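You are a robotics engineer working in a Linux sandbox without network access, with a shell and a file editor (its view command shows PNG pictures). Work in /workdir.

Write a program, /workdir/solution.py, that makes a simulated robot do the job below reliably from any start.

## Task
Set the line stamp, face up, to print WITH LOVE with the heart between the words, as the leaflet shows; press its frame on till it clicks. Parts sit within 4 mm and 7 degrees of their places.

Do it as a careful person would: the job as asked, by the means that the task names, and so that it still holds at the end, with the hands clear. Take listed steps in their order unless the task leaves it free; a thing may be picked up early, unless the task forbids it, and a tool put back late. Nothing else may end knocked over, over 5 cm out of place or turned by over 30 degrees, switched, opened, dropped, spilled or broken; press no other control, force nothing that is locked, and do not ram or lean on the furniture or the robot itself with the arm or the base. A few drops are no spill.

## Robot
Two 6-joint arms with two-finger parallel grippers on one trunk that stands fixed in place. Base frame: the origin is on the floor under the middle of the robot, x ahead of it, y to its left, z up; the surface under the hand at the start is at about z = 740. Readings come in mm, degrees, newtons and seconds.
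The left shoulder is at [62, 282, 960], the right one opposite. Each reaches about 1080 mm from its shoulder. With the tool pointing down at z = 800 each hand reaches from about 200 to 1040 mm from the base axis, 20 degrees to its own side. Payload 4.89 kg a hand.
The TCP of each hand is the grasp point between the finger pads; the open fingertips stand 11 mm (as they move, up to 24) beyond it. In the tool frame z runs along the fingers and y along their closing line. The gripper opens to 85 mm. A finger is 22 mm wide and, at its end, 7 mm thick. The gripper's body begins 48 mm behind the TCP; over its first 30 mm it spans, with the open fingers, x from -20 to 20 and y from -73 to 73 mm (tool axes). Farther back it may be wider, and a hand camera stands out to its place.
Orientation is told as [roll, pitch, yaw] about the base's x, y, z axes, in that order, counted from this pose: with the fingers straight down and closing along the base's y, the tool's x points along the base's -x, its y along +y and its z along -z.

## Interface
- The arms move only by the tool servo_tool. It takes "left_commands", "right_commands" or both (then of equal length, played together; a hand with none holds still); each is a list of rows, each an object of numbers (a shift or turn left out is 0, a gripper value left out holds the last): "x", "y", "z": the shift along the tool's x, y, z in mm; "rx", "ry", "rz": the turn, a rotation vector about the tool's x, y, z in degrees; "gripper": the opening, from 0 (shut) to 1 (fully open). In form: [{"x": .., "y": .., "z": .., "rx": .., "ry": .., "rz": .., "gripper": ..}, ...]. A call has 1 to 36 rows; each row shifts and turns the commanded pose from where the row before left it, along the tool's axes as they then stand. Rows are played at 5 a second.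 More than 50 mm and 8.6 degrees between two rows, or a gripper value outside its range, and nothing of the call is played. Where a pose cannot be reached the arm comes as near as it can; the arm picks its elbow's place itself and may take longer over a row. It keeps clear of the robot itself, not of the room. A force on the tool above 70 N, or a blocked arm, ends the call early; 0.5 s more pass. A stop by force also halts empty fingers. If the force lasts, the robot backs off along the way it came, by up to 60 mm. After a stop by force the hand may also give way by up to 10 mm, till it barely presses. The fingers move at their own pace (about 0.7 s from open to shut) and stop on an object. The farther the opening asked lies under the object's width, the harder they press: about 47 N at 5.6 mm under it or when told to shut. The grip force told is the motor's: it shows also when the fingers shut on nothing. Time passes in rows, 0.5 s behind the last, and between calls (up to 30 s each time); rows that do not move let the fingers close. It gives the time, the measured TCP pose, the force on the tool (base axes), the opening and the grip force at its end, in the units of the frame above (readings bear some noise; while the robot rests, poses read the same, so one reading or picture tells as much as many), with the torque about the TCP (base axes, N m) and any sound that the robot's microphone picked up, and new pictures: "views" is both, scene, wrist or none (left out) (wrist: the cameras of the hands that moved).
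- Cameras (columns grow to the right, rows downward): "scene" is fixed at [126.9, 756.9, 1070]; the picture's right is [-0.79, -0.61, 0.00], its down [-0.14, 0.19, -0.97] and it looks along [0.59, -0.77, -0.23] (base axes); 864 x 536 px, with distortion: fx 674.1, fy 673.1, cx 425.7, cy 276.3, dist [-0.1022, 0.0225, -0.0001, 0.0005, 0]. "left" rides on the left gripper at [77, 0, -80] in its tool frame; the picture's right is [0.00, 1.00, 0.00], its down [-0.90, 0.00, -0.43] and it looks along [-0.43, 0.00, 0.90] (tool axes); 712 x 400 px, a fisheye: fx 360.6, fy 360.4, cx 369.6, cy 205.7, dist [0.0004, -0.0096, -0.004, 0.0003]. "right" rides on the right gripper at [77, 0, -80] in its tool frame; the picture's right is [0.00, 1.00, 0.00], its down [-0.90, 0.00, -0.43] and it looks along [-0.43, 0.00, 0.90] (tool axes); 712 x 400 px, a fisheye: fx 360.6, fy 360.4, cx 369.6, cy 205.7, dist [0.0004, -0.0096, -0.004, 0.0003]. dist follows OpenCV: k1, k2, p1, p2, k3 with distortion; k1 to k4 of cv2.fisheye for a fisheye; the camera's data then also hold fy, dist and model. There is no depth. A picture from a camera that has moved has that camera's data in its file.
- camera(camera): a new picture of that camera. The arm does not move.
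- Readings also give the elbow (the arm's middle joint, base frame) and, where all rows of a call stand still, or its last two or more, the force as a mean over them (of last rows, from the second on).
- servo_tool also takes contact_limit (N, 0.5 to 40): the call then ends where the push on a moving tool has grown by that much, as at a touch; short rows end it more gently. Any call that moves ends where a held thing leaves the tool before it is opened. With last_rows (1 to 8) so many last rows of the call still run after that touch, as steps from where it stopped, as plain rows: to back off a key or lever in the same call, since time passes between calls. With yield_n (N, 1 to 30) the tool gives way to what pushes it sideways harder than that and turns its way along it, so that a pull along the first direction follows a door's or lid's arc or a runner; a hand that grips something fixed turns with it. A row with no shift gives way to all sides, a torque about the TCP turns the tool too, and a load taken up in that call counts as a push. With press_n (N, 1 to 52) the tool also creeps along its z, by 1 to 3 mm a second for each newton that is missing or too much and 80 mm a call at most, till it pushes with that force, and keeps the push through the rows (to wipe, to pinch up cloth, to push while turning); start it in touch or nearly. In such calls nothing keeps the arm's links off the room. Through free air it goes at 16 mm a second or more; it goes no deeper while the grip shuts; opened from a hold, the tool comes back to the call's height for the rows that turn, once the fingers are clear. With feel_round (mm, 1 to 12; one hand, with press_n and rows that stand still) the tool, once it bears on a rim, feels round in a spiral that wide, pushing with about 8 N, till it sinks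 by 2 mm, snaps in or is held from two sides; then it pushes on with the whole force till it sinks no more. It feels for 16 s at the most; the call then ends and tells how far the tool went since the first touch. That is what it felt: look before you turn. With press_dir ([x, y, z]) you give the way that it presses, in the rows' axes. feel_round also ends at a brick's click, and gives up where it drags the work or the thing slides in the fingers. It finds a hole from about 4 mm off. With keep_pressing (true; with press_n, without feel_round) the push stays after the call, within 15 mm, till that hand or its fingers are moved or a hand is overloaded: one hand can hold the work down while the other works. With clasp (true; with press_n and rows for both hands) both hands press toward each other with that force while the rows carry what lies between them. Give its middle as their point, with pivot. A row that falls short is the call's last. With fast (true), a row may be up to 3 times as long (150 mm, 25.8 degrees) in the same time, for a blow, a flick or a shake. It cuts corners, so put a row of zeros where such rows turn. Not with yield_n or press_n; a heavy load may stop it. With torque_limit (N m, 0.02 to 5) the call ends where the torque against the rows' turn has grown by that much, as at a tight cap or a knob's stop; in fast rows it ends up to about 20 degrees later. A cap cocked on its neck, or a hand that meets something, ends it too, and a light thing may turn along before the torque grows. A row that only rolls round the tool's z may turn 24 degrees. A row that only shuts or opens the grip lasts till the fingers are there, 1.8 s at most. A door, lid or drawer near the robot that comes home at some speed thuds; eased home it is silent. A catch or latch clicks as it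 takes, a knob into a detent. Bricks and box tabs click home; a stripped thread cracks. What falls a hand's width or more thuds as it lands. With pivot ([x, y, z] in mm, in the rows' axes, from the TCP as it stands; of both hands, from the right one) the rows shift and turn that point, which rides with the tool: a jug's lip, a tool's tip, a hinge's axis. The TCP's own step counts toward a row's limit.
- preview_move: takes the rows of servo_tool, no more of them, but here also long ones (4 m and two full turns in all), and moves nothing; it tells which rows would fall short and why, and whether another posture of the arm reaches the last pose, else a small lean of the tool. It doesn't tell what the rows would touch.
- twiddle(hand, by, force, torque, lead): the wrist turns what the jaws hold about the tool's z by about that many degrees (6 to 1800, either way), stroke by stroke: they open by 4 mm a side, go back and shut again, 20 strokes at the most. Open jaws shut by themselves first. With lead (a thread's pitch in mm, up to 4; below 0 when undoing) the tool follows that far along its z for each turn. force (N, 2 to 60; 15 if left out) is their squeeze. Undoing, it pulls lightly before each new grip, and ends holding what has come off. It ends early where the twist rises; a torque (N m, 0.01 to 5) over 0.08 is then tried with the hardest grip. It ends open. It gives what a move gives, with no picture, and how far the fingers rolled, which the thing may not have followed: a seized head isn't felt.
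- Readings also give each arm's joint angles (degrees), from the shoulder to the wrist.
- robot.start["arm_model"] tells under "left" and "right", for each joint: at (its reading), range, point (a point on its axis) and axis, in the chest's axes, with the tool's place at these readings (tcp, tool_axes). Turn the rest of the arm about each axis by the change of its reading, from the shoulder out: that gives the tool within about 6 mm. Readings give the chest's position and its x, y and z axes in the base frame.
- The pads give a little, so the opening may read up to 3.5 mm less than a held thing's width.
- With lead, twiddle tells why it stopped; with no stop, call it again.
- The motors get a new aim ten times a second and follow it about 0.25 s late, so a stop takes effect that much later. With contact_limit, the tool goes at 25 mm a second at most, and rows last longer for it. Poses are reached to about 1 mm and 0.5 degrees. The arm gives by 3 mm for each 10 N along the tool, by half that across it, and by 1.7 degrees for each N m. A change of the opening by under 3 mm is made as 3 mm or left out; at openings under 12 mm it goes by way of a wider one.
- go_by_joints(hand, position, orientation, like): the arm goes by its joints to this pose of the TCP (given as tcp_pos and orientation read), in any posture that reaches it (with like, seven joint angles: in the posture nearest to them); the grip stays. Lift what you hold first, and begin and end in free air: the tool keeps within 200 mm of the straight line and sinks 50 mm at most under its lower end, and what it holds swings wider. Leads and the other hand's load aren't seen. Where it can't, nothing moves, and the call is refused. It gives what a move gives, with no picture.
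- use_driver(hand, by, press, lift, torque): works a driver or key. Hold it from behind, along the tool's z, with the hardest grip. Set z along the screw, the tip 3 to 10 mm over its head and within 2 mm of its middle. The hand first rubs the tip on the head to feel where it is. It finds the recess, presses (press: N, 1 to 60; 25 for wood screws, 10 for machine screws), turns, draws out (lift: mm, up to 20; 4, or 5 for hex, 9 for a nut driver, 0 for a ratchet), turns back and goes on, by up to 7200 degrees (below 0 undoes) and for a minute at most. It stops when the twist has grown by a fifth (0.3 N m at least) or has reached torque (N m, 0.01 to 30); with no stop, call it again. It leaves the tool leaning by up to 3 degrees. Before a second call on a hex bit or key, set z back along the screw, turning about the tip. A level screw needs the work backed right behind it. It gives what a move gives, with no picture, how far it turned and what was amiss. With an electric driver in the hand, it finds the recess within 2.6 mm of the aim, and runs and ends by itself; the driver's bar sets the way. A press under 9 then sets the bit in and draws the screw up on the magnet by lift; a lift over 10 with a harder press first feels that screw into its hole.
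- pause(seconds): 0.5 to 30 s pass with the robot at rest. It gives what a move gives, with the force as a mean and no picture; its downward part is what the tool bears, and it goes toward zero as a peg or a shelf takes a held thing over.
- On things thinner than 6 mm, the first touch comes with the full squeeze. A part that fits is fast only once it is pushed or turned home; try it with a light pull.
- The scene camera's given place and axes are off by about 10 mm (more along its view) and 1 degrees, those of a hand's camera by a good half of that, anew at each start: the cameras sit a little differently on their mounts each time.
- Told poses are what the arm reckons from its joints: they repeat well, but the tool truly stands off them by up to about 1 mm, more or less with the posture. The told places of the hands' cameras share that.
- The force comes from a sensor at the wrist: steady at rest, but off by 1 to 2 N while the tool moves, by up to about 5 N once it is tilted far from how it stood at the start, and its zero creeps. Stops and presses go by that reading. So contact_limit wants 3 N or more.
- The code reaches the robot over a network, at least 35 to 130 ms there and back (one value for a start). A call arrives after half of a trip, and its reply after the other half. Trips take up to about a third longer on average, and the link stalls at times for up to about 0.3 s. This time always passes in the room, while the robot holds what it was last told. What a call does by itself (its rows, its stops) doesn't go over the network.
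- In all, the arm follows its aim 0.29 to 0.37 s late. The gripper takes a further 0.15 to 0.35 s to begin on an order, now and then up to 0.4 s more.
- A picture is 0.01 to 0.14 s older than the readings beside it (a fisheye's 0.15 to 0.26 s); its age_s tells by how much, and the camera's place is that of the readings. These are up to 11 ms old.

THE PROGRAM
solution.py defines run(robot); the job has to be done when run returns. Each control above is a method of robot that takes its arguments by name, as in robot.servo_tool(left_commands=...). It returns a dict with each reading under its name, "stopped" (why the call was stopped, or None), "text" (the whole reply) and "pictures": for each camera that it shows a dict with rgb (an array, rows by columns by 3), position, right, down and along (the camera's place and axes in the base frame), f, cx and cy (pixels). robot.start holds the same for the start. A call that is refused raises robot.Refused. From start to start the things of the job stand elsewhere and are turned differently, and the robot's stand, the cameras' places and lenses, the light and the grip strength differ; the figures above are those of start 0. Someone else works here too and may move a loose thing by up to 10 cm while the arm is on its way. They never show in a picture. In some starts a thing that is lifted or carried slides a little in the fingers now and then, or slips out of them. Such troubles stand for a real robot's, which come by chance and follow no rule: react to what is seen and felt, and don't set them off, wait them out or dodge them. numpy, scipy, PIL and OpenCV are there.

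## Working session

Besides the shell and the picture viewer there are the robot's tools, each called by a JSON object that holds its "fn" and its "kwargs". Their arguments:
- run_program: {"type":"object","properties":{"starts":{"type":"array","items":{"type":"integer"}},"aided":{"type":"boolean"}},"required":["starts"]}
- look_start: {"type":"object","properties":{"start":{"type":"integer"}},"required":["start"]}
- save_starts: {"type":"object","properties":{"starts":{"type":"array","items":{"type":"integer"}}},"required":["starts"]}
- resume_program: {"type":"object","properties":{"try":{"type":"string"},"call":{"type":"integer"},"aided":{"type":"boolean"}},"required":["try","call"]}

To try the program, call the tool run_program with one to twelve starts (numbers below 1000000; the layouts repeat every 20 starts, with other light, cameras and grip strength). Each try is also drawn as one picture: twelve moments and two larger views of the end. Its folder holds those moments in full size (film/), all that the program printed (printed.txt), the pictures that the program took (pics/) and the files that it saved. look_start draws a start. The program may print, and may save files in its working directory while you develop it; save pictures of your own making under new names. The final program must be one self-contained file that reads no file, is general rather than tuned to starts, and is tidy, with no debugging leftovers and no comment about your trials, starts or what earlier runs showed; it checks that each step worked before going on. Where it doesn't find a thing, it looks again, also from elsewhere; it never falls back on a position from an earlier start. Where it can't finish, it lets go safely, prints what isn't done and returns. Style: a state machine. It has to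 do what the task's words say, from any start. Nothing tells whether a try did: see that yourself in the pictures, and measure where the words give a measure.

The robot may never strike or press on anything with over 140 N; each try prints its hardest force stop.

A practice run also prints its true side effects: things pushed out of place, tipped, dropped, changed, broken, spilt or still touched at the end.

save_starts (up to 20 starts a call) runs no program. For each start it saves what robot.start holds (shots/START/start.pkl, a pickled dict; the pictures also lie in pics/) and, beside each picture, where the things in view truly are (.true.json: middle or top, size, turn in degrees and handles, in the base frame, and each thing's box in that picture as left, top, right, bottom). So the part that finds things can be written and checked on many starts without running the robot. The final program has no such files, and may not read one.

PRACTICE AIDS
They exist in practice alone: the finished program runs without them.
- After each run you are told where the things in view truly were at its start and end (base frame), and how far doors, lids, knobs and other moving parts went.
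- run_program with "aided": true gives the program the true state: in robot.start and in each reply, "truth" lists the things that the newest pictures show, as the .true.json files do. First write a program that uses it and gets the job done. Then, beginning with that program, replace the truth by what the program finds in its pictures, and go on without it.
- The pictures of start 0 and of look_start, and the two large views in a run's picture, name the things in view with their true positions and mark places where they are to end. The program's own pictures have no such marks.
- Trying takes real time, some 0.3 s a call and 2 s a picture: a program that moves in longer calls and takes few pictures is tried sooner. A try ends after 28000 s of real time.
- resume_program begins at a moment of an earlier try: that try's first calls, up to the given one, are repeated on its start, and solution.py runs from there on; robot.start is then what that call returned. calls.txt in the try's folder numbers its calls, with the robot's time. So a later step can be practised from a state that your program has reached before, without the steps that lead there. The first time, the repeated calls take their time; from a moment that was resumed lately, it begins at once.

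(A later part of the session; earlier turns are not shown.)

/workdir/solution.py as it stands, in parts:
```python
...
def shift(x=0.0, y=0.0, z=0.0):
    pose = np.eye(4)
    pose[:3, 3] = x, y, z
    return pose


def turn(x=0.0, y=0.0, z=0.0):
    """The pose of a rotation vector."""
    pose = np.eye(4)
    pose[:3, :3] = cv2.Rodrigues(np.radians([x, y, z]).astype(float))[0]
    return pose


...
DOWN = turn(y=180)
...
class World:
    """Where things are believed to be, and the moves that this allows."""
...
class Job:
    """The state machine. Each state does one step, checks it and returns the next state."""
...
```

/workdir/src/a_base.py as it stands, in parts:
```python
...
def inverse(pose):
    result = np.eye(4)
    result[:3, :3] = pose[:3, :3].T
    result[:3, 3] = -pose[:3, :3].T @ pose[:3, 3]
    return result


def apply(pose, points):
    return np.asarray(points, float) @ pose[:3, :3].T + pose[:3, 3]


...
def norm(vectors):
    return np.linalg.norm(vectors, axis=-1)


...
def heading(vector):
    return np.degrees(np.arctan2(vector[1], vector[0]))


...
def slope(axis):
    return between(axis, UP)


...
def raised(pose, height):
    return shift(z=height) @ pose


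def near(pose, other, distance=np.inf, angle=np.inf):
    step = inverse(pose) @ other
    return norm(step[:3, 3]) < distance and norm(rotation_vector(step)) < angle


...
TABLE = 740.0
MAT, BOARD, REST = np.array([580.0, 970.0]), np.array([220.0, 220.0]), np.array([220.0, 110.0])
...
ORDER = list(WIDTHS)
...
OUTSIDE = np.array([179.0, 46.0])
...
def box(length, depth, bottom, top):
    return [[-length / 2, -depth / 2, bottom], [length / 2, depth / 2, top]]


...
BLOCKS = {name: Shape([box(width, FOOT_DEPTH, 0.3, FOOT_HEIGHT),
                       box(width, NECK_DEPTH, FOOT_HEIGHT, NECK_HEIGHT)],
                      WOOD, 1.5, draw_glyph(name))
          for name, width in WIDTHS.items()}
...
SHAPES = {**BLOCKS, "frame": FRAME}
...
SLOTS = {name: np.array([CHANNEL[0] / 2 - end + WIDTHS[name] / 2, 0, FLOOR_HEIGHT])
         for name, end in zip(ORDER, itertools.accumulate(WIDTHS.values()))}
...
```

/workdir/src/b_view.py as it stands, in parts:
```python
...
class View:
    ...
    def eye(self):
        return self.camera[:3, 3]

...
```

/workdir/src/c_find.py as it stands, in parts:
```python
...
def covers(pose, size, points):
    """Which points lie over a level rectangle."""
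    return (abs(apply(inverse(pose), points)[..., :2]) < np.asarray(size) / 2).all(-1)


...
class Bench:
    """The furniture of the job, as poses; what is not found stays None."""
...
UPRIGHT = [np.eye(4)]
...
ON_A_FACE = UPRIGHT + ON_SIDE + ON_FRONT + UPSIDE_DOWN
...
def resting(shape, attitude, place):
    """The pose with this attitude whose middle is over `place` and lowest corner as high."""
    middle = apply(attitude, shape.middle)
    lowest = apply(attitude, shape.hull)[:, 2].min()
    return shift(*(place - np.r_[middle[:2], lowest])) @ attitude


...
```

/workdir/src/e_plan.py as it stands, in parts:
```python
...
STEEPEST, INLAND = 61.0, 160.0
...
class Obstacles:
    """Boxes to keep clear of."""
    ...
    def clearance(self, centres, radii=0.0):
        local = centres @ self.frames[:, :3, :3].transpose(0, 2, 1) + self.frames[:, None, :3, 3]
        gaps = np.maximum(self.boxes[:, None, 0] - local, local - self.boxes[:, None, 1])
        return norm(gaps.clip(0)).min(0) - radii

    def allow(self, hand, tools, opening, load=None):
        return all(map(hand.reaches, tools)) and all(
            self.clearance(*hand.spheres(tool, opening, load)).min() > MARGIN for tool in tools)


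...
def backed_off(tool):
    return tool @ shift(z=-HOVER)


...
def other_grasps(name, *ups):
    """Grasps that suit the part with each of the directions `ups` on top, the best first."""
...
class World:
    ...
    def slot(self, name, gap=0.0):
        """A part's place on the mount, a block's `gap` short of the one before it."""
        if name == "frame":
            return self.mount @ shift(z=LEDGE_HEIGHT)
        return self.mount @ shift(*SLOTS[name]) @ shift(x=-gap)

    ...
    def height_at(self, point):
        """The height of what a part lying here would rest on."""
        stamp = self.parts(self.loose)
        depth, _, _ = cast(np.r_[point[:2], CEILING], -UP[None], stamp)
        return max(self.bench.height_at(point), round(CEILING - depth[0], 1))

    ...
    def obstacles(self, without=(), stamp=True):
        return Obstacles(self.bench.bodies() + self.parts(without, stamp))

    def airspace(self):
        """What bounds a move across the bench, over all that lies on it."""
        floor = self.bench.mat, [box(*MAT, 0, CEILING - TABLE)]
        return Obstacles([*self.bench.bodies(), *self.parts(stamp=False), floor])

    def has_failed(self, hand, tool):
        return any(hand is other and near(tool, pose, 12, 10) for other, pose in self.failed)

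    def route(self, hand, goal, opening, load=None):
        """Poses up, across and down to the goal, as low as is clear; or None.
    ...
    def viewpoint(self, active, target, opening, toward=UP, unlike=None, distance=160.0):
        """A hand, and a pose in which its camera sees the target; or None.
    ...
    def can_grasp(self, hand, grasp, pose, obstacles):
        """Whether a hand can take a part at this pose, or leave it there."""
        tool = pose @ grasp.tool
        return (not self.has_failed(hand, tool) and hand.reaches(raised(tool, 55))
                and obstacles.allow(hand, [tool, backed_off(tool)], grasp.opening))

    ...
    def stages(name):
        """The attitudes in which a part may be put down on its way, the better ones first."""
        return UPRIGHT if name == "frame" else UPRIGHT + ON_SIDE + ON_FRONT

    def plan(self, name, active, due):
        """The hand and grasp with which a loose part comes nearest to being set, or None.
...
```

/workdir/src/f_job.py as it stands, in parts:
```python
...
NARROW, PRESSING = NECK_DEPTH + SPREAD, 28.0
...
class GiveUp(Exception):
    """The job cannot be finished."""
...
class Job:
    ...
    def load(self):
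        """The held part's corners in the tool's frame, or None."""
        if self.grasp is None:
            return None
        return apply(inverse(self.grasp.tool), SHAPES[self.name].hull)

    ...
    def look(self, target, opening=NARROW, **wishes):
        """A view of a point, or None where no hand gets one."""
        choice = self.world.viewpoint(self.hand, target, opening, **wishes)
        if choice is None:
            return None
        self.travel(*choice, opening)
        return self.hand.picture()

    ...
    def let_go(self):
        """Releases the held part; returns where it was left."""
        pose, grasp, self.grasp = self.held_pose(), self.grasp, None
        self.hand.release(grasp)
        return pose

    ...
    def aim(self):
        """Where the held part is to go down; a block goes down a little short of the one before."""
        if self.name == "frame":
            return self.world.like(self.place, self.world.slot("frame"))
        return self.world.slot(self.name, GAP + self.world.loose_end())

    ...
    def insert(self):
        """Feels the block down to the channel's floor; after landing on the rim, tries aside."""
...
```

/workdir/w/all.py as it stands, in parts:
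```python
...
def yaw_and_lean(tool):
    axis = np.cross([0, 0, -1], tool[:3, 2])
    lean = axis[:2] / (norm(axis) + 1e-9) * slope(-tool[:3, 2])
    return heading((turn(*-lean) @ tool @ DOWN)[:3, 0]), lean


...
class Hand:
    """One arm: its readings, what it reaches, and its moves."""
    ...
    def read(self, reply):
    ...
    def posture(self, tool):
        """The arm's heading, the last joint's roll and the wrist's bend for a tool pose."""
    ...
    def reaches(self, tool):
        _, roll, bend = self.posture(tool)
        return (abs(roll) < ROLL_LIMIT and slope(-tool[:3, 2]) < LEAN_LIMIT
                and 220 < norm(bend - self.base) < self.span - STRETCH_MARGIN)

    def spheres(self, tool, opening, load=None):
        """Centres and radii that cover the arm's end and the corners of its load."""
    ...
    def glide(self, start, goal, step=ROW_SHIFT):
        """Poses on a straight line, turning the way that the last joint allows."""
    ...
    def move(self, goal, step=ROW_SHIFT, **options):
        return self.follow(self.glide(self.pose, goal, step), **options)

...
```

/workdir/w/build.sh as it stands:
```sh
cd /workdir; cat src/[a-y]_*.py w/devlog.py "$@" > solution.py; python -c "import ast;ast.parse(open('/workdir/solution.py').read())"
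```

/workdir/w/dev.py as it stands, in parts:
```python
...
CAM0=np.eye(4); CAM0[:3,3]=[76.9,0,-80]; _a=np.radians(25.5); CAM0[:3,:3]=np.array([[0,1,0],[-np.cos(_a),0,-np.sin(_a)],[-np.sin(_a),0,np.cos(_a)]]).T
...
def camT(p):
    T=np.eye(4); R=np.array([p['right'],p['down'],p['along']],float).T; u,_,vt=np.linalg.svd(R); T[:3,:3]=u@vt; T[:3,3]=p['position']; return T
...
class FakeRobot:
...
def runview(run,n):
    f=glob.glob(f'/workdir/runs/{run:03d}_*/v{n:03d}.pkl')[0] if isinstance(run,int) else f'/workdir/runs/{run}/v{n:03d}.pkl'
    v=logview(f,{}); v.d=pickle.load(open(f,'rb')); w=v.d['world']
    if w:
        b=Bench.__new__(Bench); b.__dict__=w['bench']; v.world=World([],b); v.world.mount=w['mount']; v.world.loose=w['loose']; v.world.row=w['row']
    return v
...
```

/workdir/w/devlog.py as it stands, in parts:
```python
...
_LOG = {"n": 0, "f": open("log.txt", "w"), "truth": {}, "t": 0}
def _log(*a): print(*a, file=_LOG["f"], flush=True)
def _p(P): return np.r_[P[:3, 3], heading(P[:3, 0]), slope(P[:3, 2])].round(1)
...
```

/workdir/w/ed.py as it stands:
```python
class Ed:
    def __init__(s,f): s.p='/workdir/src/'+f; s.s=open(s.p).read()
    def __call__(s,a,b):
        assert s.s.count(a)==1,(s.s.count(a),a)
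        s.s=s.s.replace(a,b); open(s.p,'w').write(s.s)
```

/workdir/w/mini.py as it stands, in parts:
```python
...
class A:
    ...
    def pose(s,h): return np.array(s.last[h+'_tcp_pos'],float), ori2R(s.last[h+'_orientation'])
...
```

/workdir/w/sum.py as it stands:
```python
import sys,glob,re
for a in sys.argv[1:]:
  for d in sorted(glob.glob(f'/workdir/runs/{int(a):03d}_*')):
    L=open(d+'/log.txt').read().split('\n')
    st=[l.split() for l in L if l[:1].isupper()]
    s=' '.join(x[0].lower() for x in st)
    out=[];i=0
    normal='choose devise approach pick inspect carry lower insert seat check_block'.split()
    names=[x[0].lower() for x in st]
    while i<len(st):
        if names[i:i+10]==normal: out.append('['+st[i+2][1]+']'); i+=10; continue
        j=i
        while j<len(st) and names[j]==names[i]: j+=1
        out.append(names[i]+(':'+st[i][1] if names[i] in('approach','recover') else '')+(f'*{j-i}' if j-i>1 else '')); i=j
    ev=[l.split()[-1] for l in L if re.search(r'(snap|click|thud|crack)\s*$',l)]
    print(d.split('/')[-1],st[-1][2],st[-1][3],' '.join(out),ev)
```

```bash
cd /workdir && ls runs/037_start50 && ls runs/037_start50/pics | grep png | tail -14 && tail -60 runs/037_start50/calls.txt | cut -c1-200; python w/sum.py 31 | grep start30 | cut -c1-700;  python w/sum.py 20 | grep start10 | cut -c1-700
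```

```text
calls.txt
film
film.png
pics
printed.txt
solution.py
124_left.png
128_left.png
134_left.png
144_left.png
147_left.png
154_left.png
157_left.png
161_left.png
171_left.png
175_left.png
181_left.png
185_left.png
189_left.png
199_left.png
112 203.3 s camera
113 206.1 s servo_tool
114 209.0 s servo_tool
115 211.2 s servo_tool
116 213.2 s servo_tool
117 214.6 s servo_tool
118 218.4 s servo_tool
119 219.4 s servo_tool
120 219.5 s camera
121 222.3 s servo_tool
122 223.2 s servo_tool
123 223.3 s camera
124 224.4 s servo_tool
125 226.6 s servo_tool
126 228.6 s servo_tool
127 230.1 s servo_tool
128 231.1 s servo_tool
129 231.2 s camera
130 235.0 s servo_tool
131 236.0 s servo_tool
132 236.1 s camera
133 237.4 s servo_tool
134 239.2 s servo_tool
135 240.2 s servo_tool
136 240.2 s camera
137 244.6 s servo_tool
138 245.6 s servo_tool
139 247.2 s servo_tool
140 248.3 s servo_tool
141 250.3 s servo_tool
142 251.7 s servo_tool
143 252.6 s servo_tool
144 253.6 s servo_tool
145 253.7 s camera
146 260.3 s servo_tool
147 261.3 s servo_tool
148 261.4 s camera
149 262.4 s servo_tool
150 264.6 s servo_tool
151 266.6 s servo_tool
152 268.4 s servo_tool
153 269.3 s servo_tool
154 269.4 s camera
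155 276.5 s servo_tool
156 277.4 s servo_tool
157 277.5 s camera
158 278.9 s servo_tool
159 280.6 s servo_tool
160 281.6 s servo_tool
161 281.7 s camera
162 286.3 s servo_tool
163 287.3 s servo_tool
164 289.0 s servo_tool
165 290.2 s servo_tool
166 292.0 s servo_tool
167 293.3 s servo_tool
168 294.3 s servo_tool
169 295.3 s servo_tool
170 295.4 s camera
171 305.8 s servo_tool
031_start30 t=666 cpu=83 survey identify*10 puzzle*2 [W] choose devise approach:I pick inspect put_down identify*2 puzzle [I] [T] choose devise approach:H pick inspect put_down identify*2 puzzle [H] choose devise approach:heart identify*2 puzzle*2 choose survey identify*2 puzzle [heart] [L] [O] [V] [E] choose check_row devise approach:frame pick inspect carry lower fit_frame press finish wind_up ['snap']
020_start10 t=632 cpu=60 survey identify*10 puzzle*2 [W] choose devise approach:I pick inspect put_down identify*2 puzzle [I] [T] choose devise approach:H pick inspect put_down identify*2 puzzle*2 choose devise approach:H pick inspect put_down identify*2 puzzle [H] [heart] [L] [O] [V] [E] choose check_row devise approach:frame pick inspect carry lower fit_frame press finish wind_up ['snap']
```

```bash
cd /workdir && cat runs/037_start50/pics/199_left.json | cut -c1-500; cat > w/t49.py <<'E'
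exec(open('w/dev.py').read())
run='031_start30'
fs=sorted(glob.glob(f'runs/{run}/v*.pkl')); D=[pickle.load(open(f,'rb')) for f in fs]
n=[i+1 for i,d in enumerate(D) if d['state']=='approach' and d['part']=='H'][0]
print('hands',D[n-2]['name'],D[n-1]['name'])
v=runview(run,n); w=v.world; r=FakeRobot(10); w.hands=[Hand(r,'left'),Hand(r,'right')]
h=w.hands[0]; j=json.load(open('runs/037_start50/pics/199_left.json'))
h.pose=camT(j)@inverse(CAM0); h.opening=29; w.hands[1].pose=w.hands[1].rest
P=lambda T:(T[:3,3].round(),round(yaw_and_lean(T)[0]),yaw_and_lean(T)[1].round())
print('at',P(h.pose),h.posture(h.pose)[:2])
for k in range(20):
    hand,g=w.plan('H',h,True); goal=backed_off(w.loose['H']@g.tool)
    R=w.route(hand,goal,g.opening)
    print(hand.name,P(goal),np.round(hand.posture(goal)[:2]),R and len(R))
    if R: break
    w.failed.append((hand,goal))
E
python w/t49.py
```

```text
{"position": [716.7, -213.1, 907.1], "right": [-0.9981, 0.0607, -0.0012], "down": [0.0544, 0.9043, 0.4233], "along": [0.0268, 0.4224, -0.906], "f": 360.6, "cx": 369.6, "cy": 205.7, "fy": 360.4, "dist": [0.0004, -0.0096, -0.004, 0.0003], "model": "fisheye", "age_s": 0.213}
hands left left
at (array([ 721., -137.,  826.]), 87, array([-0., -0.])) (np.float64(-31.07900884014569), np.float64(117.60140680398914))
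left (array([844., 338., 800.]), 23, array([-12.,  28.])) [ 6. 15.] 14
```

```bash
cd /workdir && sh w/build.sh
```

```text
(no output)
```

{"fn": "run_program", "kwargs": {"starts": [50], "aided": true}}

```text
start 50: the program ran to its end; ended at 819 s after 469 calls; force stops 0; side effects: none; picture: runs/038_start50/film.png
truly, at the start (base frame, mm): stamp mount middle [719.0, -150.0, 752.0], turned 88.0 degrees; letter w type block middle [739.0, 249.0, 758.0], turned -160.0 degrees; letter i type block middle [859.0, 139.0, 752.0], turned -29.0 degrees; letter t type block middle [614.0, 8.0, 752.0], turned -126.0 degrees; letter h type block middle [807.0, 322.0, 749.0], turned 23.0 degrees; heart type block middle [797.0, -31.0, 752.0], turned 3.0 degrees; letter l type block middle [676.0, 226.0, 758.0], turned -29.0 degrees; letter o type block middle [597.0, -86.0, 752.0], turned 64.0 degrees; letter v type block middle [710.0, 51.0, 752.0], turned -88.0 degrees; letter e type block middle [649.0, 152.0, 758.0], turned -177.0 degrees; stamp frame middle [724.0, -409.0, 757.0], turned -101.0 degrees; type board middle [687.0, 205.0, 743.0], turned -85.0 degrees; frame rest middle [724.0, -409.0, 746.0], turned -101.0 degrees; line stamp leaflet middle [928.0, -110.0, 873.0], turned -89.0 degrees
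truly, at the end (base frame, mm): stamp mount middle [720.0, -144.0, 752.0], turned 88.0 degrees; letter w type block middle [722.0, -77.0, 767.0], turned 88.0 degrees; letter i type block middle [721.0, -94.0, 767.0], turned 88.0 degrees; letter t type block middle [721.0, -108.0, 767.0], turned 88.0 degrees; letter h type block middle [720.0, -125.0, 767.0], turned -92.0 degrees; heart type block middle [720.0, -144.0, 767.0], turned 88.0 degrees; letter l type block middle [719.0, -161.0, 767.0], turned 88.0 degrees; letter o type block middle [718.0, -178.0, 767.0], turned -92.0 degrees; letter v type block middle [718.0, -196.0, 767.0], turned 88.0 degrees; letter e type block middle [717.0, -213.0, 767.0], turned 88.0 degrees; stamp frame middle [720.0, -144.0, 763.0], turned -92.0 degrees; front panel middle [633.0, -808.0, 779.0], turned 90.0 degrees; end wall middle [725.0, -777.0, 783.0], turned -90.0 degrees; pen divider middle [725.0, -821.0, 779.0], turned -90.0 degrees; frame rest middle [724.0, -409.0, 746.0], turned -101.0 degrees
The stamp is set and its frame has clicked on.
```

```bash
cd /workdir && python w/sum.py 38 | cut -c1-1500; grep -v "   mv " runs/038_start50/log.txt | sed -n 1,75p | cut -c1-170 | grep -v view; diff <(cut -d' ' -f1,4- runs/037_start50/calls.txt | head -171) <(cut -d' ' -f1,4- runs/038_start50/calls.txt | head -171) | head -5
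```

```text
038_start50 t=814 cpu=117 survey identify*10 puzzle*2 [W] choose devise approach:I pick inspect put_down recover:I identify*2 puzzle*2 choose devise approach:I pick inspect put_down identify*2 puzzle*2 choose devise approach:I pick inspect put_down recover:I identify*2 puzzle*2 choose survey identify*2 puzzle*2 choose devise approach:I pick inspect put_down identify*2 puzzle [I] [T] choose devise approach:H pick inspect put_down identify*2 puzzle [H] [heart] choose devise approach:L pick inspect carry inspect carry lower insert seat check_block [O] choose devise approach:V pick inspect carry inspect carry lower insert seat check_block [E] choose check_row devise approach:frame pick inspect carry lower fit_frame press finish wind_up ['snap']
SURVEY None t=0 cpu=0
   fit mount 0.60/4305 [ 722.8 -150.6  740.    87.8    0. ] moved [ 1.93 -0.23  0.01  0.    0.    0.82]
   fit frame 0.68/2356 [ 727.5 -409.2  753.    78.6    0. ] moved [ 0.79  0.17  0.   -0.    0.    0.6 ]
   fit frame 0.66/2365 [ 723.7 -409.4  753.    78.5    0. ] moved [ 0.28  1.38 -0.   -0.   -0.    0.51]
   fit frame 0.67/2369 [ 724.1 -409.7  752.3   78.5    1.4] moved [-0.18 -0.42 -0.7  -1.39 -0.04  0.03]
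   fit mount 0.59/4315 [ 718.9 -151.3  740.    87.6    0. ] moved [ 1.31 -1.32  0.    0.   -0.    0.64]
IDENTIFY None t=34 cpu=16
   read [('heart', 0.68, 0), ('heart', 0.47, 0), ('heart', 0.46, 12), ('T', 0.43, 0), ('V', 0.41, 0)] [796.6 -31.8 739.7   3.8   0. ]
IDENTIFY None t=54 cpu=18
   read [('W', 0.73, 0), ('heart', 0.48, 0), ('heart', 0.44, 0), ('T', 0.44, 0), ('V', 0.43, 0)] [ 739.6  248.7  745.7 -159.8    0. ]
IDENTIFY None t=62 cpu=19
   read [('E', 0.83, 0), ('E', 0.72, 0), ('L', 0.7, 0), ('T', 0.59, 0), ('T', 0.58, 0)] [ 648.5  151.9  745.7 -177.2    0. ]
IDENTIFY None t=69 cpu=20
   read [('L', 0.83, 0), ('L', 0.6, 0), ('I', 0.55, 0), ('I', 0.54, 0), ('T', 0.54, 0)] [676.  225.3 745.7 -29.6   0. ]
IDENTIFY None t=74 cpu=22
   read [('O', 0.76, 0), ('O', 0.76, 0), ('O', 0.58, 0), ('O', 0.58, 0), ('L', 0.51, 0)] [ 596.3  -86.1  739.7 -116.6    0. ]
IDENTIFY None t=79 cpu=23
   read [('I', 0.7, 0), ('I', 0.7, 0), ('L', 0.65, 2), ('T', 0.57, 7), ('L', 0.49, 0)] [858.6 138.2 739.7 149.7   0. ]
IDENTIFY None t=85 cpu=24
   read [('V', 0.8, 0), ('T', 0.55, 0), ('V', 0.5, 0), ('T', 0.49, 0), ('L', 0.49, 0)] [709.9  50.9 739.7 -87.9   0. ]
IDENTIFY None t=92 cpu=26
   read [('T', 0.68, 0), ('T', 0.57, 0), ('E', 0.46, 0), ('E', 0.45, 0), ('I', 0.43, 0)] [ 613.2    7.4  739.7 -125.2    0. ]
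IDENTIFY None t=96 cpu=27
   read [('heart', 0.39, 4), ('heart', 0.36, 4), ('heart', 0.31, 8), ('O', 0.3, 11), ('heart', 0.3, 8)] [ 805.7  321.3  747.9 -156.8    4. ]
IDENTIFY None t=109 cpu=28
PUZZLE None t=109 cpu=28
   read [('H', 0.73, 86), ('H', 0.72, 86), ('H', 0.59, 84), ('H', 0.59, 85), ('H', 0.47, 167)] [795.8 318.1 748.9  87.   86.4]
   read [('H', 0.66, 90), ('H', 0.66, 90), ('H', 0.66, 90), ('H', 0.66, 90), ('H', 0.66, 90)] [796.6 317.4 749.   35.4  90. ]
PUZZLE None t=120 cpu=40
CHOOSE None t=120 cpu=40
DEVISE None t=120 cpu=40
APPROACH W t=120 cpu=40
   fit W 0.80/196 [ 739.8  248.8  745.7 -159.9    0. ] moved [-0.18 -0.12  0.   -0.    0.   -0.14]
PICK W t=130 cpu=40
INSPECT W t=138 cpu=40
   fit W 0.75/129 [ 739.6  249.1  788.4 -160.     0.2] moved [ 0.   -0.05  0.68  0.   -0.   -0.  ]
CARRY W t=139 cpu=40
   fit W 0.41/130 [722.3 -88.1 788.   87.6   0.1] moved [-0.   -0.23 -0.02  0.   -0.    0.  ]
   fit W 0.33/121 [722.4 -84.6 790.1  87.6  10.1] moved [ 0.25 -0.18  1.41 -0.    0.    0.  ]
   fit mount 0.72/322 [ 719.3 -151.3  740.    87.5    0. ] moved [ 0.01 -0.46 -0.   -0.    0.   -0.15]
LOWER W t=147 cpu=41
   fit W 0.44/129 [722.1 -88.  770.2  87.6   0.1] moved [-0.    0.15  0.01 -0.   -0.    0.  ]
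   fit W 0.34/122 [722.1 -84.5 772.2  87.6  10.1] moved [ 0.24  0.28  1.37 -0.    0.    0.  ]
   fit mount 0.75/284 [ 719.4 -151.3  740.    87.5    0. ] moved [ 0.01 -0.04 -0.   -0.   -0.   -0.02]
INSERT W t=152 cpu=42
SEAT W t=158 cpu=42
CHECK_BLOCK W t=165 cpu=42
   fit mount 0.69/372 [ 719.7 -150.7  740.    87.4    0. ] moved [ 0.6  -0.26 -0.    0.   -0.   -0.06]
   fit W 0.58/180 [722.9 -83.6 755.   87.1   0. ] moved [ 0.53 -0.24  0.   -0.    0.   -0.26]
CHOOSE W t=167 cpu=43
DEVISE W t=167 cpu=43
APPROACH I t=167 cpu=43
75c75
< 75 servo_tool
---
> 75 camera
78c78
```

{"fn": "save_starts", "kwargs": {"starts": [50]}}

```text
shots/50: start.pkl, pics/000_scene.true.json, pics/000_right.true.json, pics/000_left.true.json
```

```bash
cd /workdir && ls runs/037_start50/pics | grep -c png; grep -c camera runs/037_start50/calls.txt; ls runs/037_start50/pics | head -8; head -3 runs/037_start50/calls.txt; cat > w/replay.py <<'E'
import sys,os,glob,json,pickle
run,start=sys.argv[1],int(sys.argv[2])
os.makedirs('/tmp/replay',exist_ok=True); os.chdir('/tmp/replay')
src=open(f'/workdir/runs/{run}/solution.py').read() if len(sys.argv)<4 else ''.join(open(f).read() for f in sorted(glob.glob('/workdir/src/[a-y]_*.py')))
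_run_name=run
exec(compile(src+open('/workdir/w/devlog.py').read(),'sol','exec'),globals())
class Replay:
    class Refused(Exception): pass
    def __init__(s):
        s.start=pickle.load(open(f'/workdir/shots/{start}/start.pkl','rb'))
        s.calls=[l.split()[-1] for l in open(f'/workdir/runs/{_run_name}/calls.txt') if l[0].isdigit()]
        s.pics=[f for f in sorted(glob.glob(f'/workdir/runs/{_run_name}/pics/*.png')) if '/000_' not in f]
        s.i=0; s.h={n:Hand(s,n) for n in('left','right')}
    def pic(s):
        j=json.load(open(s.pics[0][:-3]+'json')); j['rgb']=cv2.imread(s.pics[0])[:,:,::-1].copy(); return j
    def servo_tool(s,**k):
        if s.i>=len(s.calls) or s.calls[s.i]!='servo_tool': raise SystemExit(f'diverged at call {s.i+1}')
        s.i+=1; n='left' if 'left_commands' in k else 'right'; h=s.h[n]
        for r in k[n+'_commands']:
            h.pose=h.pose@shift(*[r.get(a,0) for a in 'xyz'])@turn(*[r.get(a,0) for a in('rx','ry','rz')])
            if 'gripper' in r:
                o=r['gripper']*85; grip=_LOG['state']=='pick'
                h.opening,h.squeeze=(o+5.4,20) if grip else (o,0)
        if s.i<len(s.calls) and s.calls[s.i]=='camera':
            j=s.pic(); T=shift(*j['position']); T[:3,:3]=Rotation.from_matrix(np.transpose([j[a] for a in('right','down','along')])).as_matrix()
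            h.pose=T@inverse(h.camera)
        return {n+'_tcp_pos':h.pose[:3,3].tolist(),n+'_orientation':Rotation.from_matrix((h.pose@DOWN)[:3,:3]).as_euler('xyz',degrees=True).tolist(),n+'_opening':h.opening,n+'_grasp_force':h.squeeze,n+'_wrist_force':[0,0,0],'stopped':None,'t':s.i}
    def camera(s,camera):
        if s.calls[s.i]!='camera': raise SystemExit(f'diverged at call {s.i+1}')
        s.i+=1; j=s.pic(); s.pics.pop(0); return {'pictures':{camera:j}}
_route=World.route
def _r(self,hand,goal,opening,load=None):
    R=_route(self,hand,goal,opening,load)
    if R is None:
        _log('   NOROUTE',hand.name,_p(hand.pose),_p(goal))
        pickle.dump(dict(name=hand.name,pose=hand.pose,goal=goal,opening=opening,load=load,world=dict(mount=self.mount,loose=self.loose,row=self.row,bench=self.bench.__dict__)),open('/workdir/w/noroute.pkl','wb'))
    return R
World.route=_r
Job(Replay()).run()
E
python w/replay.py 037_start50 50; grep -v "   mv \|   view" /tmp/replay/log.txt | sed -n '24,200p' | cut -c1-150 | awk '!(/fit (mount|W|T|I) /)' | head -70
```

```text
43
40
000_left.json
000_left.png
000_right.json
000_right.png
000_scene.json
000_scene.png
007_left.json
007_left.png
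1 1.2 s servo_tool
2 2.3 s servo_tool
3 5.1 s servo_tool
   read [('heart', 0.4, 4), ('O', 0.34, 4), ('W', 0.34, 4), ('W', 0.34, 4), ('heart', 0.34, 0)] [ 806.   321.2  747.8 -156.8    3.7]
IDENTIFY None t=55 cpu=29
PUZZLE None t=55 cpu=29
   read [('H', 0.79, 90), ('H', 0.76, 78), ('H', 0.62, 106), ('H', 0.62, 106), ('H', 0.59, 85)] [ 795.7  317.   749.  -134.3   90. ]
   read [('H', 0.64, 90), ('H', 0.64, 90), ('H', 0.64, 90), ('H', 0.64, 90), ('H', 0.64, 90)] [797.8 317.9 749.    8.8  90. ]
PUZZLE None t=58 cpu=46
CHOOSE None t=58 cpu=46
DEVISE None t=58 cpu=46
APPROACH W t=58 cpu=46
PICK W t=61 cpu=46
INSPECT W t=66 cpu=46
CARRY W t=67 cpu=46
LOWER W t=70 cpu=47diverged at call 75
```

```bash
cd /workdir && python - <<'E'
s=open('w/replay.py').read()
s=s.replace("""        if s.i>=len(s.calls) or s.calls[s.i]!='servo_tool': raise SystemExit(f'diverged at call {s.i+1}')
""","")
s=s.replace("""        if s.i<len(s.calls) and s.calls[s.i]=='camera':
""","""        if sys._getframe(3).f_code.co_name=='picture':
            if not s.pics: raise SystemExit('out of pictures')
""")
s=s.replace("""h.pose=T@inverse(h.camera)
""","""T=T@inverse(h.camera)
            if not near(T,h.pose,8,4): _log('   DIVERGED',_p(T),_p(h.pose),s.pics[0][-14:])
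            h.pose=T
""")
s=s.replace("""        if s.calls[s.i]!='camera': raise SystemExit(f'diverged at call {s.i+1}')
""","")
open('w/replay.py','w').write(s)
E
python w/replay.py 037_start50 50; grep -v "   mv \|   view" /tmp/replay/log.txt | sed -n '30,200p' | cut -c1-150 | awk '!(/fit (mount|W|T|I) /)' | head -64
```

```text
CHOOSE None t=58 cpu=45
DEVISE None t=58 cpu=45
APPROACH W t=58 cpu=45
PICK W t=61 cpu=46
INSPECT W t=66 cpu=46
CARRY W t=67 cpu=46
LOWER W t=70 cpu=47
   DIVERGED [ 776.7  -89.7  848.8 -179.9  180. ] [723.2 -89.4 805.4 -92.2 179.9] s/096_left.png
WITHDRAW W t=74 cpu=48
INSPECT W t=76 cpu=48
   DIVERGED [722.8 -89.  825.7 -92.1 179.9] [ 776.7  -89.7  822.4 -179.9  180. ] s/100_left.png
CARRY W t=79 cpu=50
LOWER W t=82 cpu=51
INSERT W t=86 cpu=53
SEAT W t=89 cpu=53
CHECK_BLOCK W t=94 cpu=53
CHOOSE W t=96 cpu=53
DEVISE W t=96 cpu=53
APPROACH I t=96 cpu=53
   DIVERGED [ 868.2  152.4  811.1 -119.8  165. ] [865.7 150.8 809.9  60.3 165. ] s/128_left.png
PICK I t=99 cpu=54
INSPECT I t=104 cpu=54
   DIVERGED [ 864.7  145.   824.3 -118.8  165. ] [862.9 143.5 824.1  61.3 165. ] s/134_left.png
   DIVERGED [ 795.9  152.3  840.7 -180.   179.9] [ 864.7  145.   824.3 -118.8  165. ] s/144_left.png
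PUT_DOWN I t=107 cpu=55
IDENTIFY I t=113 cpu=56
   DIVERGED [ 734.4  154.   816.6 -180.   179.9] [ 676.9 -177.2  834.   180.   180. ] s/147_left.png
   read [] 
IDENTIFY I t=115 cpu=56
PUZZLE I t=115 cpu=56
   read [] 
PUZZLE I t=115 cpu=58
CHOOSE I t=115 cpu=58
SURVEY I t=115 cpu=58
   DIVERGED [ 734.3  153.7  823.9 -180.   179.5] [ 495.  400. 1060.  180.  172.] s/154_left.png
   DIVERGED [ 722.8 -112.2  822.5  -93.1  180. ] [ 715.  400. 1060. -180.  172.] s/157_left.png
   DIVERGED [ 723.  -111.7  805.1  -93.1  180. ] [ 715.  180. 1060.  180.  172.] s/161_left.png
   DIVERGED [ 722.3 -128.3  825.7  -93.1  179.5] [ 495.  140. 1060.  180.  172.] s/171_left.png
   DIVERGED [617.1   9.3 810.4  54.9 179.6] [ 495. -400. 1060.  180.  172.] s/175_left.png
   DIVERGED [617.4  10.2 823.4  53.4 179.4] [ 715. -400. 1060. -180.  172.] s/181_left.png
   DIVERGED [ 721.5 -121.5  821.5  -93.6  179.5] [ 715. -180. 1060.  180.  172.] s/185_left.png
   DIVERGED [ 722.6 -120.9  805.3  -93.6  179.5] [ 495. -140. 1060. -180.  172.] s/189_left.png
SURVEY I t=140 cpu=62
   DIVERGED [ 721.4 -138.   826.3  -93.5  179.5] [ 470.  320. 1060. -180.  172.] s/199_left.pngout of pictures
```

```bash
cd /workdir && rm -rf runs/900_start50 && mkdir runs/900_start50 && cp /tmp/replay/v0[012]*.pkl runs/900_start50/ && cat > w/t49.py <<'E'
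exec(open('w/dev.py').read())
run='900_start50'
fs=sorted(glob.glob(f'runs/{run}/v*.pkl')); D=[pickle.load(open(f,'rb')) for f in fs]
n=[i+1 for i,d in enumerate(D) if d['state']=='approach'][0]
v=runview(run,n); w=v.world; r=FakeRobot(50); w.hands=[Hand(r,'left'),Hand(r,'right')]
for k in 'WIT': w.loose.pop(k); w.row[k]=shift(*SLOTS[k])
w.mount=shift(2,2)@w.mount
h=w.hands[0]; j=json.load(open('runs/037_start50/pics/199_left.json'))
h.pose=camT(j)@inverse(h.camera); h.opening=29; w.hands[1].pose=w.hands[1].rest
P=lambda T:(T[:3,3].round(),round(yaw_and_lean(T)[0]),yaw_and_lean(T)[1].round())
print('at',P(h.pose),h.posture(h.pose)[:2], w.loose['H'])
for k in range(3):
    hand,g=w.plan('H',h,True); goal=backed_off(w.loose['H']@g.tool)
    R=w.route(hand,goal,g.opening)
    print(hand.name,P(goal),np.round(hand.posture(goal)[:2]),R and len(R))
    if R: break
    w.failed.append((hand,goal))
air=w.airspace()
for q in hand.glide(raised(hand.pose,20),raised(goal,40)):
    print(P(q),np.round(hand.posture(q)[:2]),hand.reaches(q),round(norm(hand.posture(q)[2]-hand.base)),round(hand.span),air.clearance(*hand.spheres(q,g.opening)).min().round())
E
python w/t49.py
```

```text
at (array([ 721., -138.,  826.]), 86, array([-0., -0.])) (np.float64(-31.140940145422572), np.float64(117.64166757234226)) [[  0.    -0.39   0.92 797.77]
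 [  0.     0.92   0.39 317.89]
 [ -1.    -0.     0.   749.  ]
 [  0.     0.     0.     1.  ]]
left (array([846., 338., 800.]), 23, array([-12.,  28.])) [ 6. 15.] None
left (array([846., 338., 800.]), 23, array([-12.,  28.])) [ 6. 15.] None
left (array([846., 338., 800.]), 23, array([-12.,  28.])) [ 6. 15.] None
(array([ 731., -101.,  846.]), 82, array([-1.,  2.])) [-28. 110.] True 754 817 37.0
(array([741., -65., 845.]), 77, array([-2.,  4.])) [-25. 102.] True 746 817 36.0
(array([750., -28., 845.]), 72, array([-3.,  6.])) [-22.  94.] True 740 817 35.0
(array([760.,   9., 844.]), 67, array([-4.,  8.])) [-19.  86.] True 737 817 34.0
(array([769.,  45., 844.]), 62, array([-5., 11.])) [-16.  77.] True 736 817 33.0
(array([779.,  82., 843.]), 57, array([-6., 13.])) [-13.  69.] True 738 817 32.0
(array([788., 119., 843.]), 52, array([-7., 15.])) [-10.  61.] True 742 817 31.0
(array([798., 155., 843.]), 48, array([-7., 17.])) [-7. 53.] True 748 817 28.0
(array([808., 192., 842.]), 43, array([-8., 19.])) [-4. 45.] True 757 817 30.0
(array([817., 229., 842.]), 38, array([-9., 21.])) [-1. 37.] True 767 817 30.0
(array([827., 265., 841.]), 33, array([-10.,  23.])) [ 1. 30.] True 780 817 30.0
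(array([836., 302., 841.]), 28, array([-11.,  25.])) [ 4. 22.] True 795 817 30.0
(array([846., 338., 840.]), 23, array([-12.,  28.])) [ 6. 15.] False 812 817 30.0
```

```bash
cd /workdir && python - <<'E'
import sys; sys.path.insert(0,'w')
from ed import Ed
e=Ed('e_plan.py')
e('''        tool = pose @ grasp.tool
        return (not self.has_failed(hand, tool) and hand.reaches(raised(tool, 55))
                and obstacles.allow(hand, [tool, backed_off(tool)], grasp.opening))
''','''        tool = pose @ grasp.tool
        hover = backed_off(tool)
        return (hand.reaches(raised(tool, 55)) and hand.reaches(raised(hover, 25))
                and obstacles.allow(hand, [tool, hover], grasp.opening)
                and not any(self.has_failed(hand, end) for end in (tool, hover, raised(tool, 34))))
''')
e=Ed('f_job.py')
e('''        raise GiveUp(f"no way to grasp {due}")
''','''        if not world.failed:
            raise GiveUp(f"no way to grasp {due}")
        world.failed.clear()
        return self.devise
''')
e('''        """Plans how to grasp the part that is due, or another one that is in its way."""
''','''        """Plans how to grasp the part that is due, or another one that is in its way.

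        Poses where a move failed get another chance only when no others are left.
        """
''')
E
python w/t49.py | head -8 | tail -4; cat w/fake.py
```

```text
left (array([820., 327., 802.]), 23, array([ 0., -0.])) [ 3. 20.] 13
(array([730., -99., 846.]), 81, array([-0., -0.])) [-29. 110.] True 746 817 38.0
(array([738., -60., 846.]), 76, array([-0., -0.])) [-26. 102.] True 730 817 38.0
(array([746., -22., 845.]), 71, array([-0., -0.])) [-23.  94.] True 715 817 38.0


# ---- dev only: stages troubles that seldom come by themselves
_done = set()
def _once(key):
    if key in _done: return False
    _done.add(key); _log("   STAGED", key); return True
_carry0, _approach0, _fit_frame0, _check_row0 = Job.carry, Job.approach, Job.fit_frame, Job.check_row
_rng = np.random.default_rng(5)
def _jolt(pose, reach):
    a = _rng.uniform(0, 2 * np.pi)
    return shift(reach * np.cos(a), reach * np.sin(a)) @ pose @ turn(z=_rng.uniform(-25, 25))
def _carry1(self):
    if self.name in ("W", "H", "V") and _once("mount moved " + self.name):
        self.world.mount = _jolt(self.world.mount, {"W": 90, "H": 50, "V": 20}[self.name])
    if self.name == "L" and _once("mount moved along"):
        self.world.mount = self.world.mount @ shift(x=25)
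    if self.name == "frame" and _once("frame drop"):
        pose = raised(self.aim(), 30) @ shift(_rng.uniform(-15, 15), _rng.uniform(-8, 8)) @ turn(z=_rng.uniform(-12, 12))
        self.travel(self.hand, pose @ self.grasp.tool)
        self.hand.grip(60); self.hand.squeeze = 0
        raise Setback
    return _carry0(self)
def _approach1(self):
    if self.name == "frame" and _once("frame moved"):
        self.world.loose["frame"] = _jolt(self.world.loose["frame"], 40)
    return _approach0(self)
def _fit_frame1(self):
    if _once("frame off"):
        self.world.mount = self.world.mount @ shift(0.8, 1.2)
    return _fit_frame0(self)
def _check_row1(self):
    if _once("row wrong"):
        inner = self.world.refit_block
        self.world.refit_block = lambda view, name: name != "V" and inner(view, name)
        try: return _check_row0(self)
        finally: del self.world.refit_block
    return _check_row0(self)
Job.carry, Job.approach, Job.fit_frame, Job.check_row = _carry1, _approach1, _fit_frame1, _check_row1
```

```bash
cd /workdir && cat > w/mc.py <<'E'
exec(open('w/dev.py').read())
import os,copy,traceback
F='w/worlds.pkl'
if not os.path.exists(F):
    W={}
    for d in sorted(glob.glob('runs/03[1456]_*')+glob.glob('runs/027_*')):
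        s=int(d.split('start')[1])%20
        for f in sorted(glob.glob(d+'/v*.pkl'))[15:]:
            x=pickle.load(open(f,'rb'))
            if x['state']=='approach': W[s]=x['world']; break
    pickle.dump(W,open(F,'wb'))
W=pickle.load(open(F,'rb'))
seed0,count,wild=int(sys.argv[1]),int(sys.argv[2]),float(sys.argv[3])
def follow(self,poses,opening=None,still=0,**k):
    if poses:
        if not self.reaches(poses[-1]): EV.append('far:'+STATE[0])
        self.pose=poses[-1]
    if opening is not None: self.opening=opening
    return {'stopped':None}
Hand.follow=follow; Hand.picture=lambda s:None
STATE=['']
def toss(job,name,centre,reach,attitudes):
    w=job.world
    for _ in range(200):
        p=centre[:2]+rng.uniform(-reach,reach,2)
        if not covers(w.bench.mat,MAT-50,np.r_[p,TABLE]): continue
        h=w.bench.height_at(np.r_[p,TABLE])
        pose=resting(SHAPES[name],turn(z=rng.uniform(0,360))@attitudes[rng.integers(len(attitudes))],np.r_[p,h+.05])
        bodies=w.bench.bodies()+[(q,SHAPES[k].boxes) for k,q in job.truth.items() if k!=name and k not in w.row]+[(w.mount,[box(*OUTSIDE,0,40)])]
        pts=apply(raised(pose,.5),SHAPES[name].points)
        if Obstacles(bodies).clearance(pts).min()>0.2 and Obstacles(bodies).clearance(apply(pose,SHAPES[name].middle)[None]).min()>4 and len({w.bench.height_at(q) for q in pts[::7]})==1:
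            job.truth[name]=pose; return
class Sim(Job):
    def identify(s):
        s.world.loose={k:p for k,p in s.truth.items() if k not in s.world.row}
        if s.name in BLOCKS and s.name in s.world.loose:
            if s.world.viewpoint(s.hand,apply(s.truth[s.name],BLOCKS[s.name].middle),NARROW) is None: EV.append('noview')
            else: s.look(apply(s.truth[s.name],BLOCKS[s.name].middle))
        return s.choose
    survey=identify
    def holds(s): return not s.slipped
    def see_held(s,v): return True
    def see_mount(s,v): return True
    def approach(s):
        h,g=s.plan; s.slipped=False
        s.travel(h,backed_off(s.world.loose[s.name]@g.tool),g.opening); return s.pick
    def travel(s,hand,goal,opening=None):
        a=hand.pose[:3,3].copy()
        try: Job.travel(s,hand,goal,opening)
        except Setback: EV.append('noroute:'+STATE[0]); raise
        if s.grasp is not None and rng.random()<wild*.3:
            s.slipped=True; EV.append('slip')
            toss(s,s.name,a+rng.random()*(goal[:3,3]-a),60,UPRIGHT if s.name=='frame' else ON_A_FACE); raise Setback
    def stand(s,place):
        s.hand.pose=place@s.grasp.tool
        low=apply(place,SHAPES[s.name].hull)[:,2].min(); s.truth[s.name]=raised(place,s.world.bench.height_at(place[:3,3])-low) if place is not s.origin else place
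        EV.append('regrasp'); return s.let_go()
    def insert(s): s.hand.move(s.world.slot(s.name)@s.grasp.tool); s.let_go(); return s.check_block
    def fit_frame(s): s.hand.move(s.aim()@s.grasp.tool); s.world.loose['frame']=s.let_go(); s.hand.snapped=True; return s.press
    def see_frame_on(s,*a): return True
    def finish(s): s.done=True
World.refit_block=lambda *a:True
for n,f in list(vars(Job).items())+list(vars(Sim).items()):
    if callable(f) and f.__code__.co_argcount==1 and n not in('run','load','held_pose','holds','park','let_go','missing','due','aim','height','overview'):
        def mk(f,n):
            def g(s): STATE[0]=n; return f(s)
            return g
        setattr(Sim,n,mk(f,n))
for seed in range(seed0,seed0+count):
    rng=np.random.default_rng(seed); s=seed%20; EV=[]; w=copy.deepcopy(W[s]); t=time.time()
    r=FakeRobot(s); r.Refused=KeyError; job=Sim(r); job.done=job.slipped=False
    b=Bench.__new__(Bench); b.__dict__=w['bench']; job.world=World(job.hands,b)
    job.world.mount=shift(*rng.normal(0,3,2))@w['mount']; job.truth={k:shift(*rng.normal(0,1,2))@p for k,p in w['loose'].items()}
    for h in job.hands: h.pose=h.rest
    job.hand=job.hands[1]
    for k in ORDER:
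        if rng.random()<wild*.3: toss(job,k,job.truth[k][:3,3],70,[job.truth[k]@shift(*-inverse(job.truth[k])[:3,3]*0)*1 if False else np.eye(4)] if slope(job.truth[k][:3,2])<1 else ON_A_FACE)
    job.run()
    c=Counter(EV); odd={k:v for k,v in c.items() if k not in('slip','regrasp')}
    if not job.done or odd or c['regrasp']>14: print(seed,'done' if job.done else 'FAILED',dict(c),'%.0fs'%(time.time()-t),flush=True)
    if not job.done: pickle.dump(dict(truth=job.truth,mount=job.world.mount,row=job.world.row,name=job.name,s=s),open(f'w/mcfail{seed}.pkl','wb'))
print('end',count)
E
(OMP_NUM_THREADS=1 timeout 560 python w/mc.py 0 60 0 > w/mc0.txt 2>&1 &) ; OMP_NUM_THREADS=1 timeout 560 python w/mc.py 100 60 1 > w/mc1.txt 2>&1; cat w/mc0.txt w/mc1.txt
```

```text
(no output)
```

```bash
cd /workdir && ls -la w/worlds.pkl; pgrep -a python | head; sed -i 's/    if not job.done or odd or c\[.regrasp.\]>14: print/    if True: print/' w/mc.py; time OMP_NUM_THREADS=1 timeout 120 python w/mc.py 0 4 0
```

```text
-rw-r--r-- 1 agent agent 51678 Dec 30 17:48 w/worlds.pkl
real	2m0.006s
user	1m58.926s
sys	0m0.049s
```

```bash
cd /workdir && sed -i 's/Hand.picture=lambda s:None/Hand.picture=lambda s:type("V",(),{"eye":(s.pose@s.camera)[:3,3]})/' w/mc.py && sed -i 's/^    def identify(s):/    def identify(s):\n        s.count("ident",200)/' w/mc.py && time OMP_NUM_THREADS=1 timeout 120 python w/mc.py 0 4 0
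```

```text
Not done (mk.<locals>.g() takes 1 positional argument but 3 were given). Still to be set: frame.
0 FAILED {} 0s
Not done (mk.<locals>.g() takes 1 positional argument but 3 were given). Still to be set: frame.
1 FAILED {} 0s
Not done (mk.<locals>.g() takes 1 positional argument but 3 were given). Still to be set: frame.
2 FAILED {} 0s
Not done (mk.<locals>.g() takes 1 positional argument but 3 were given). Still to be set: frame.
3 FAILED {'regrasp': 2} 1s
end 4
real	0m2.780s
user	0m2.652s
sys	0m0.061s
```

```bash
cd /workdir && sed -i 's/def see_frame_on(s,\*a)/def see_frame_on(s,a,b)/; s/    if True: print/    if not job.done or odd or c["regrasp"]>14: print/' w/mc.py && rm -f w/mcfail*; (OMP_NUM_THREADS=1 timeout 500 python w/mc.py 0 400 0 > w/mc0.txt 2>&1 &) ; OMP_NUM_THREADS=1 timeout 500 python w/mc.py 1000 150 1 > w/mc1.txt 2>&1; sleep 5; head -40 w/mc0.txt | cut -c1-200; echo; head -60 w/mc1.txt | cut -c1-200
```

```text
70 done {'regrasp': 3, 'far:check_block': 1} 2s
150 done {'regrasp': 2, 'far:check_block': 1} 1s
170 done {'regrasp': 2, 'far:check_block': 1} 2s
190 done {'regrasp': 3, 'far:check_block': 1} 2s
350 done {'regrasp': 3, 'far:check_block': 1} 2s
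end 400

1005 done {'slip': 14, 'regrasp': 13, 'noroute:identify': 1} 14s
Not done (getting over slips and stopped moves: no success in 40 tries). Still to be set: V, E, frame.
1012 FAILED {'slip': 5, 'regrasp': 5, 'noroute:carry': 1, 'noroute:put_down': 36} 17s
Not done (no way to grasp O). Still to be set: O, V, E, frame.
1029 FAILED {'slip': 7, 'regrasp': 7} 6s
1036 done {'slip': 8, 'regrasp': 13, 'noroute:approach': 1} 10s
Not done (no way to grasp O). Still to be set: O, V, E, frame.
1049 FAILED {'slip': 4, 'regrasp': 4} 3s
```

```bash
cd /workdir && cat > w/t50.py <<'E'
exec(open('w/dev.py').read())
W=pickle.load(open('w/worlds.pkl','rb'))
for seed in sys.argv[1:]:
    d=pickle.load(open(f'w/mcfail{seed}.pkl','rb')); b=Bench.__new__(Bench); b.__dict__=W[d['s']]['bench']
    r=FakeRobot(d['s']); hands=[Hand(r,'left'),Hand(r,'right')]; w=World(hands,b); w.mount=d['mount']; w.row=d['row']
    w.loose={k:p for k,p in d['truth'].items() if k not in w.row}
    due=[*ORDER,'frame'][len(w.row)]; P=w.loose[due]; m=apply(P,SHAPES[due].middle)
    print(seed,due,m.round(),'up',P[2,:3].round(2),'yaw',round(heading(P[:3,0])),'leaflet',b.leaflet[:2,3].round(),'in leaflet',apply(inverse(b.leaflet),m).round(),'in mount',apply(inverse(w.mount),m).round(),'mount',w.mount[:2,3].round(),round(heading(w.mount[:3,0])),'mat',b.mat[:2,3].round())
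    print('  near',{k:round(norm(apply(p,SHAPES[k].middle)-m)) for k,p in w.loose.items() if k!=due})
    for h in hands:
        gs=[g for a in w.stages(due) for g in other_grasps(due,tuple(P[2,:3]),tuple(a[2,:3]))]; ob=w.obstacles([due])
        print('  ',h.name,len(gs),'reach',sum(h.reaches(P@g.tool) for g in gs),'clear',sum(ob.allow(h,[P@g.tool],g.opening) for g in gs),'can',sum(w.can_grasp(h,g,P,ob) for g in gs))
E
python w/t50.py 1012 1029 1049; cat w/mc1.txt | tail -3
```

```text
1012 V [587. 266. 751.] up [-0.  0.  1.] yaw -149 leaflet [898.   1.] in leaflet [-301.  276.   11.] in mount [-147.  302.   11.] mount [741. -32.] 1 mat [835. -50.]
  near {'frame': 628, 'E': 206}
   left 3732 reach 3732 clear 3300 can 3300
   right 3732 reach 2468 clear 2334 can 2314
1029 O [1031.  124.  751.] up [0. 0. 1.] yaw -89 leaflet [ 880. -115.] in leaflet [134. 248.  11.] in mount [ 143. -260.   11.] mount [769. -16.] 89 mat [835. -50.]
  near {'frame': 563, 'E': 344, 'V': 438}
   left 3672 reach 386 clear 0 can 0
   right 3672 reach 0 clear 0 can 0
1049 O [1032.  123.  751.] up [0. 0. 1.] yaw 74 leaflet [ 880. -115.] in leaflet [135. 247.  11.] in mount [ 145. -258.   11.] mount [772. -20.] 89 mat [835. -50.]
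  near {'frame': 565, 'E': 345, 'V': 439}
   left 3672 reach 400 clear 0 can 0
   right 3672 reach 0 clear 0 can 0
1036 done {'slip': 8, 'regrasp': 13, 'noroute:approach': 1} 10s
Not done (no way to grasp O). Still to be set: O, V, E, frame.
1049 FAILED {'slip': 4, 'regrasp': 4} 3s
```

```bash
cd /workdir && python - <<'E'
import sys; sys.path.insert(0,'w')
from ed import Ed
e=Ed('e_plan.py')
e('''        lanes = [edge + 50] if load is None else [edge + INLAND, edge + 100, edge + 50]
        farther = 0 if load is None else norm((goal - start)[:2, 3]) / 2
''','''        detour = norm((goal - start)[:2, 3]) / 2
        lanes = [(50, 0)] if load is None else [(INLAND, detour), (100, detour), (50, 0)]
''')
e('''        for higher, lane, nearer in itertools.product((0, 20, 60, 150, 250), lanes,
                                                      (0, 100, 200, 300)):
            stops = [raised(end, higher) for end in ends]
            stops[1:1] = [shift(x=np.clip(lane - stop[0, 3], -nearer, farther)) @ stop
''','''        for higher, (lane, farther), nearer in itertools.product(
                (0, 20, 60, 150, 250), lanes, (0, 100, 200, 300)):
            stops = [raised(end, higher) for end in ends]
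            stops[1:1] = [shift(x=np.clip(edge + lane - stop[0, 3], -nearer, farther)) @ stop
''')
E
rm -f w/mcfail*; OMP_NUM_THREADS=1 python w/mc.py 1012 1 1; (OMP_NUM_THREADS=1 timeout 1700 python w/mc.py 2000 250 1 > w/mc0.txt 2>&1 &) ; OMP_NUM_THREADS=1 timeout 1700 python w/mc.py 1050 250 1 > w/mc1.txt 2>&1; sleep 20; cat w/mc0.txt w/mc1.txt | cut -c1-200
```

```text
end 1
Still running in the background as job /tmp/bash_jobs.1000/46259f0433a7 (pid 10294).
```

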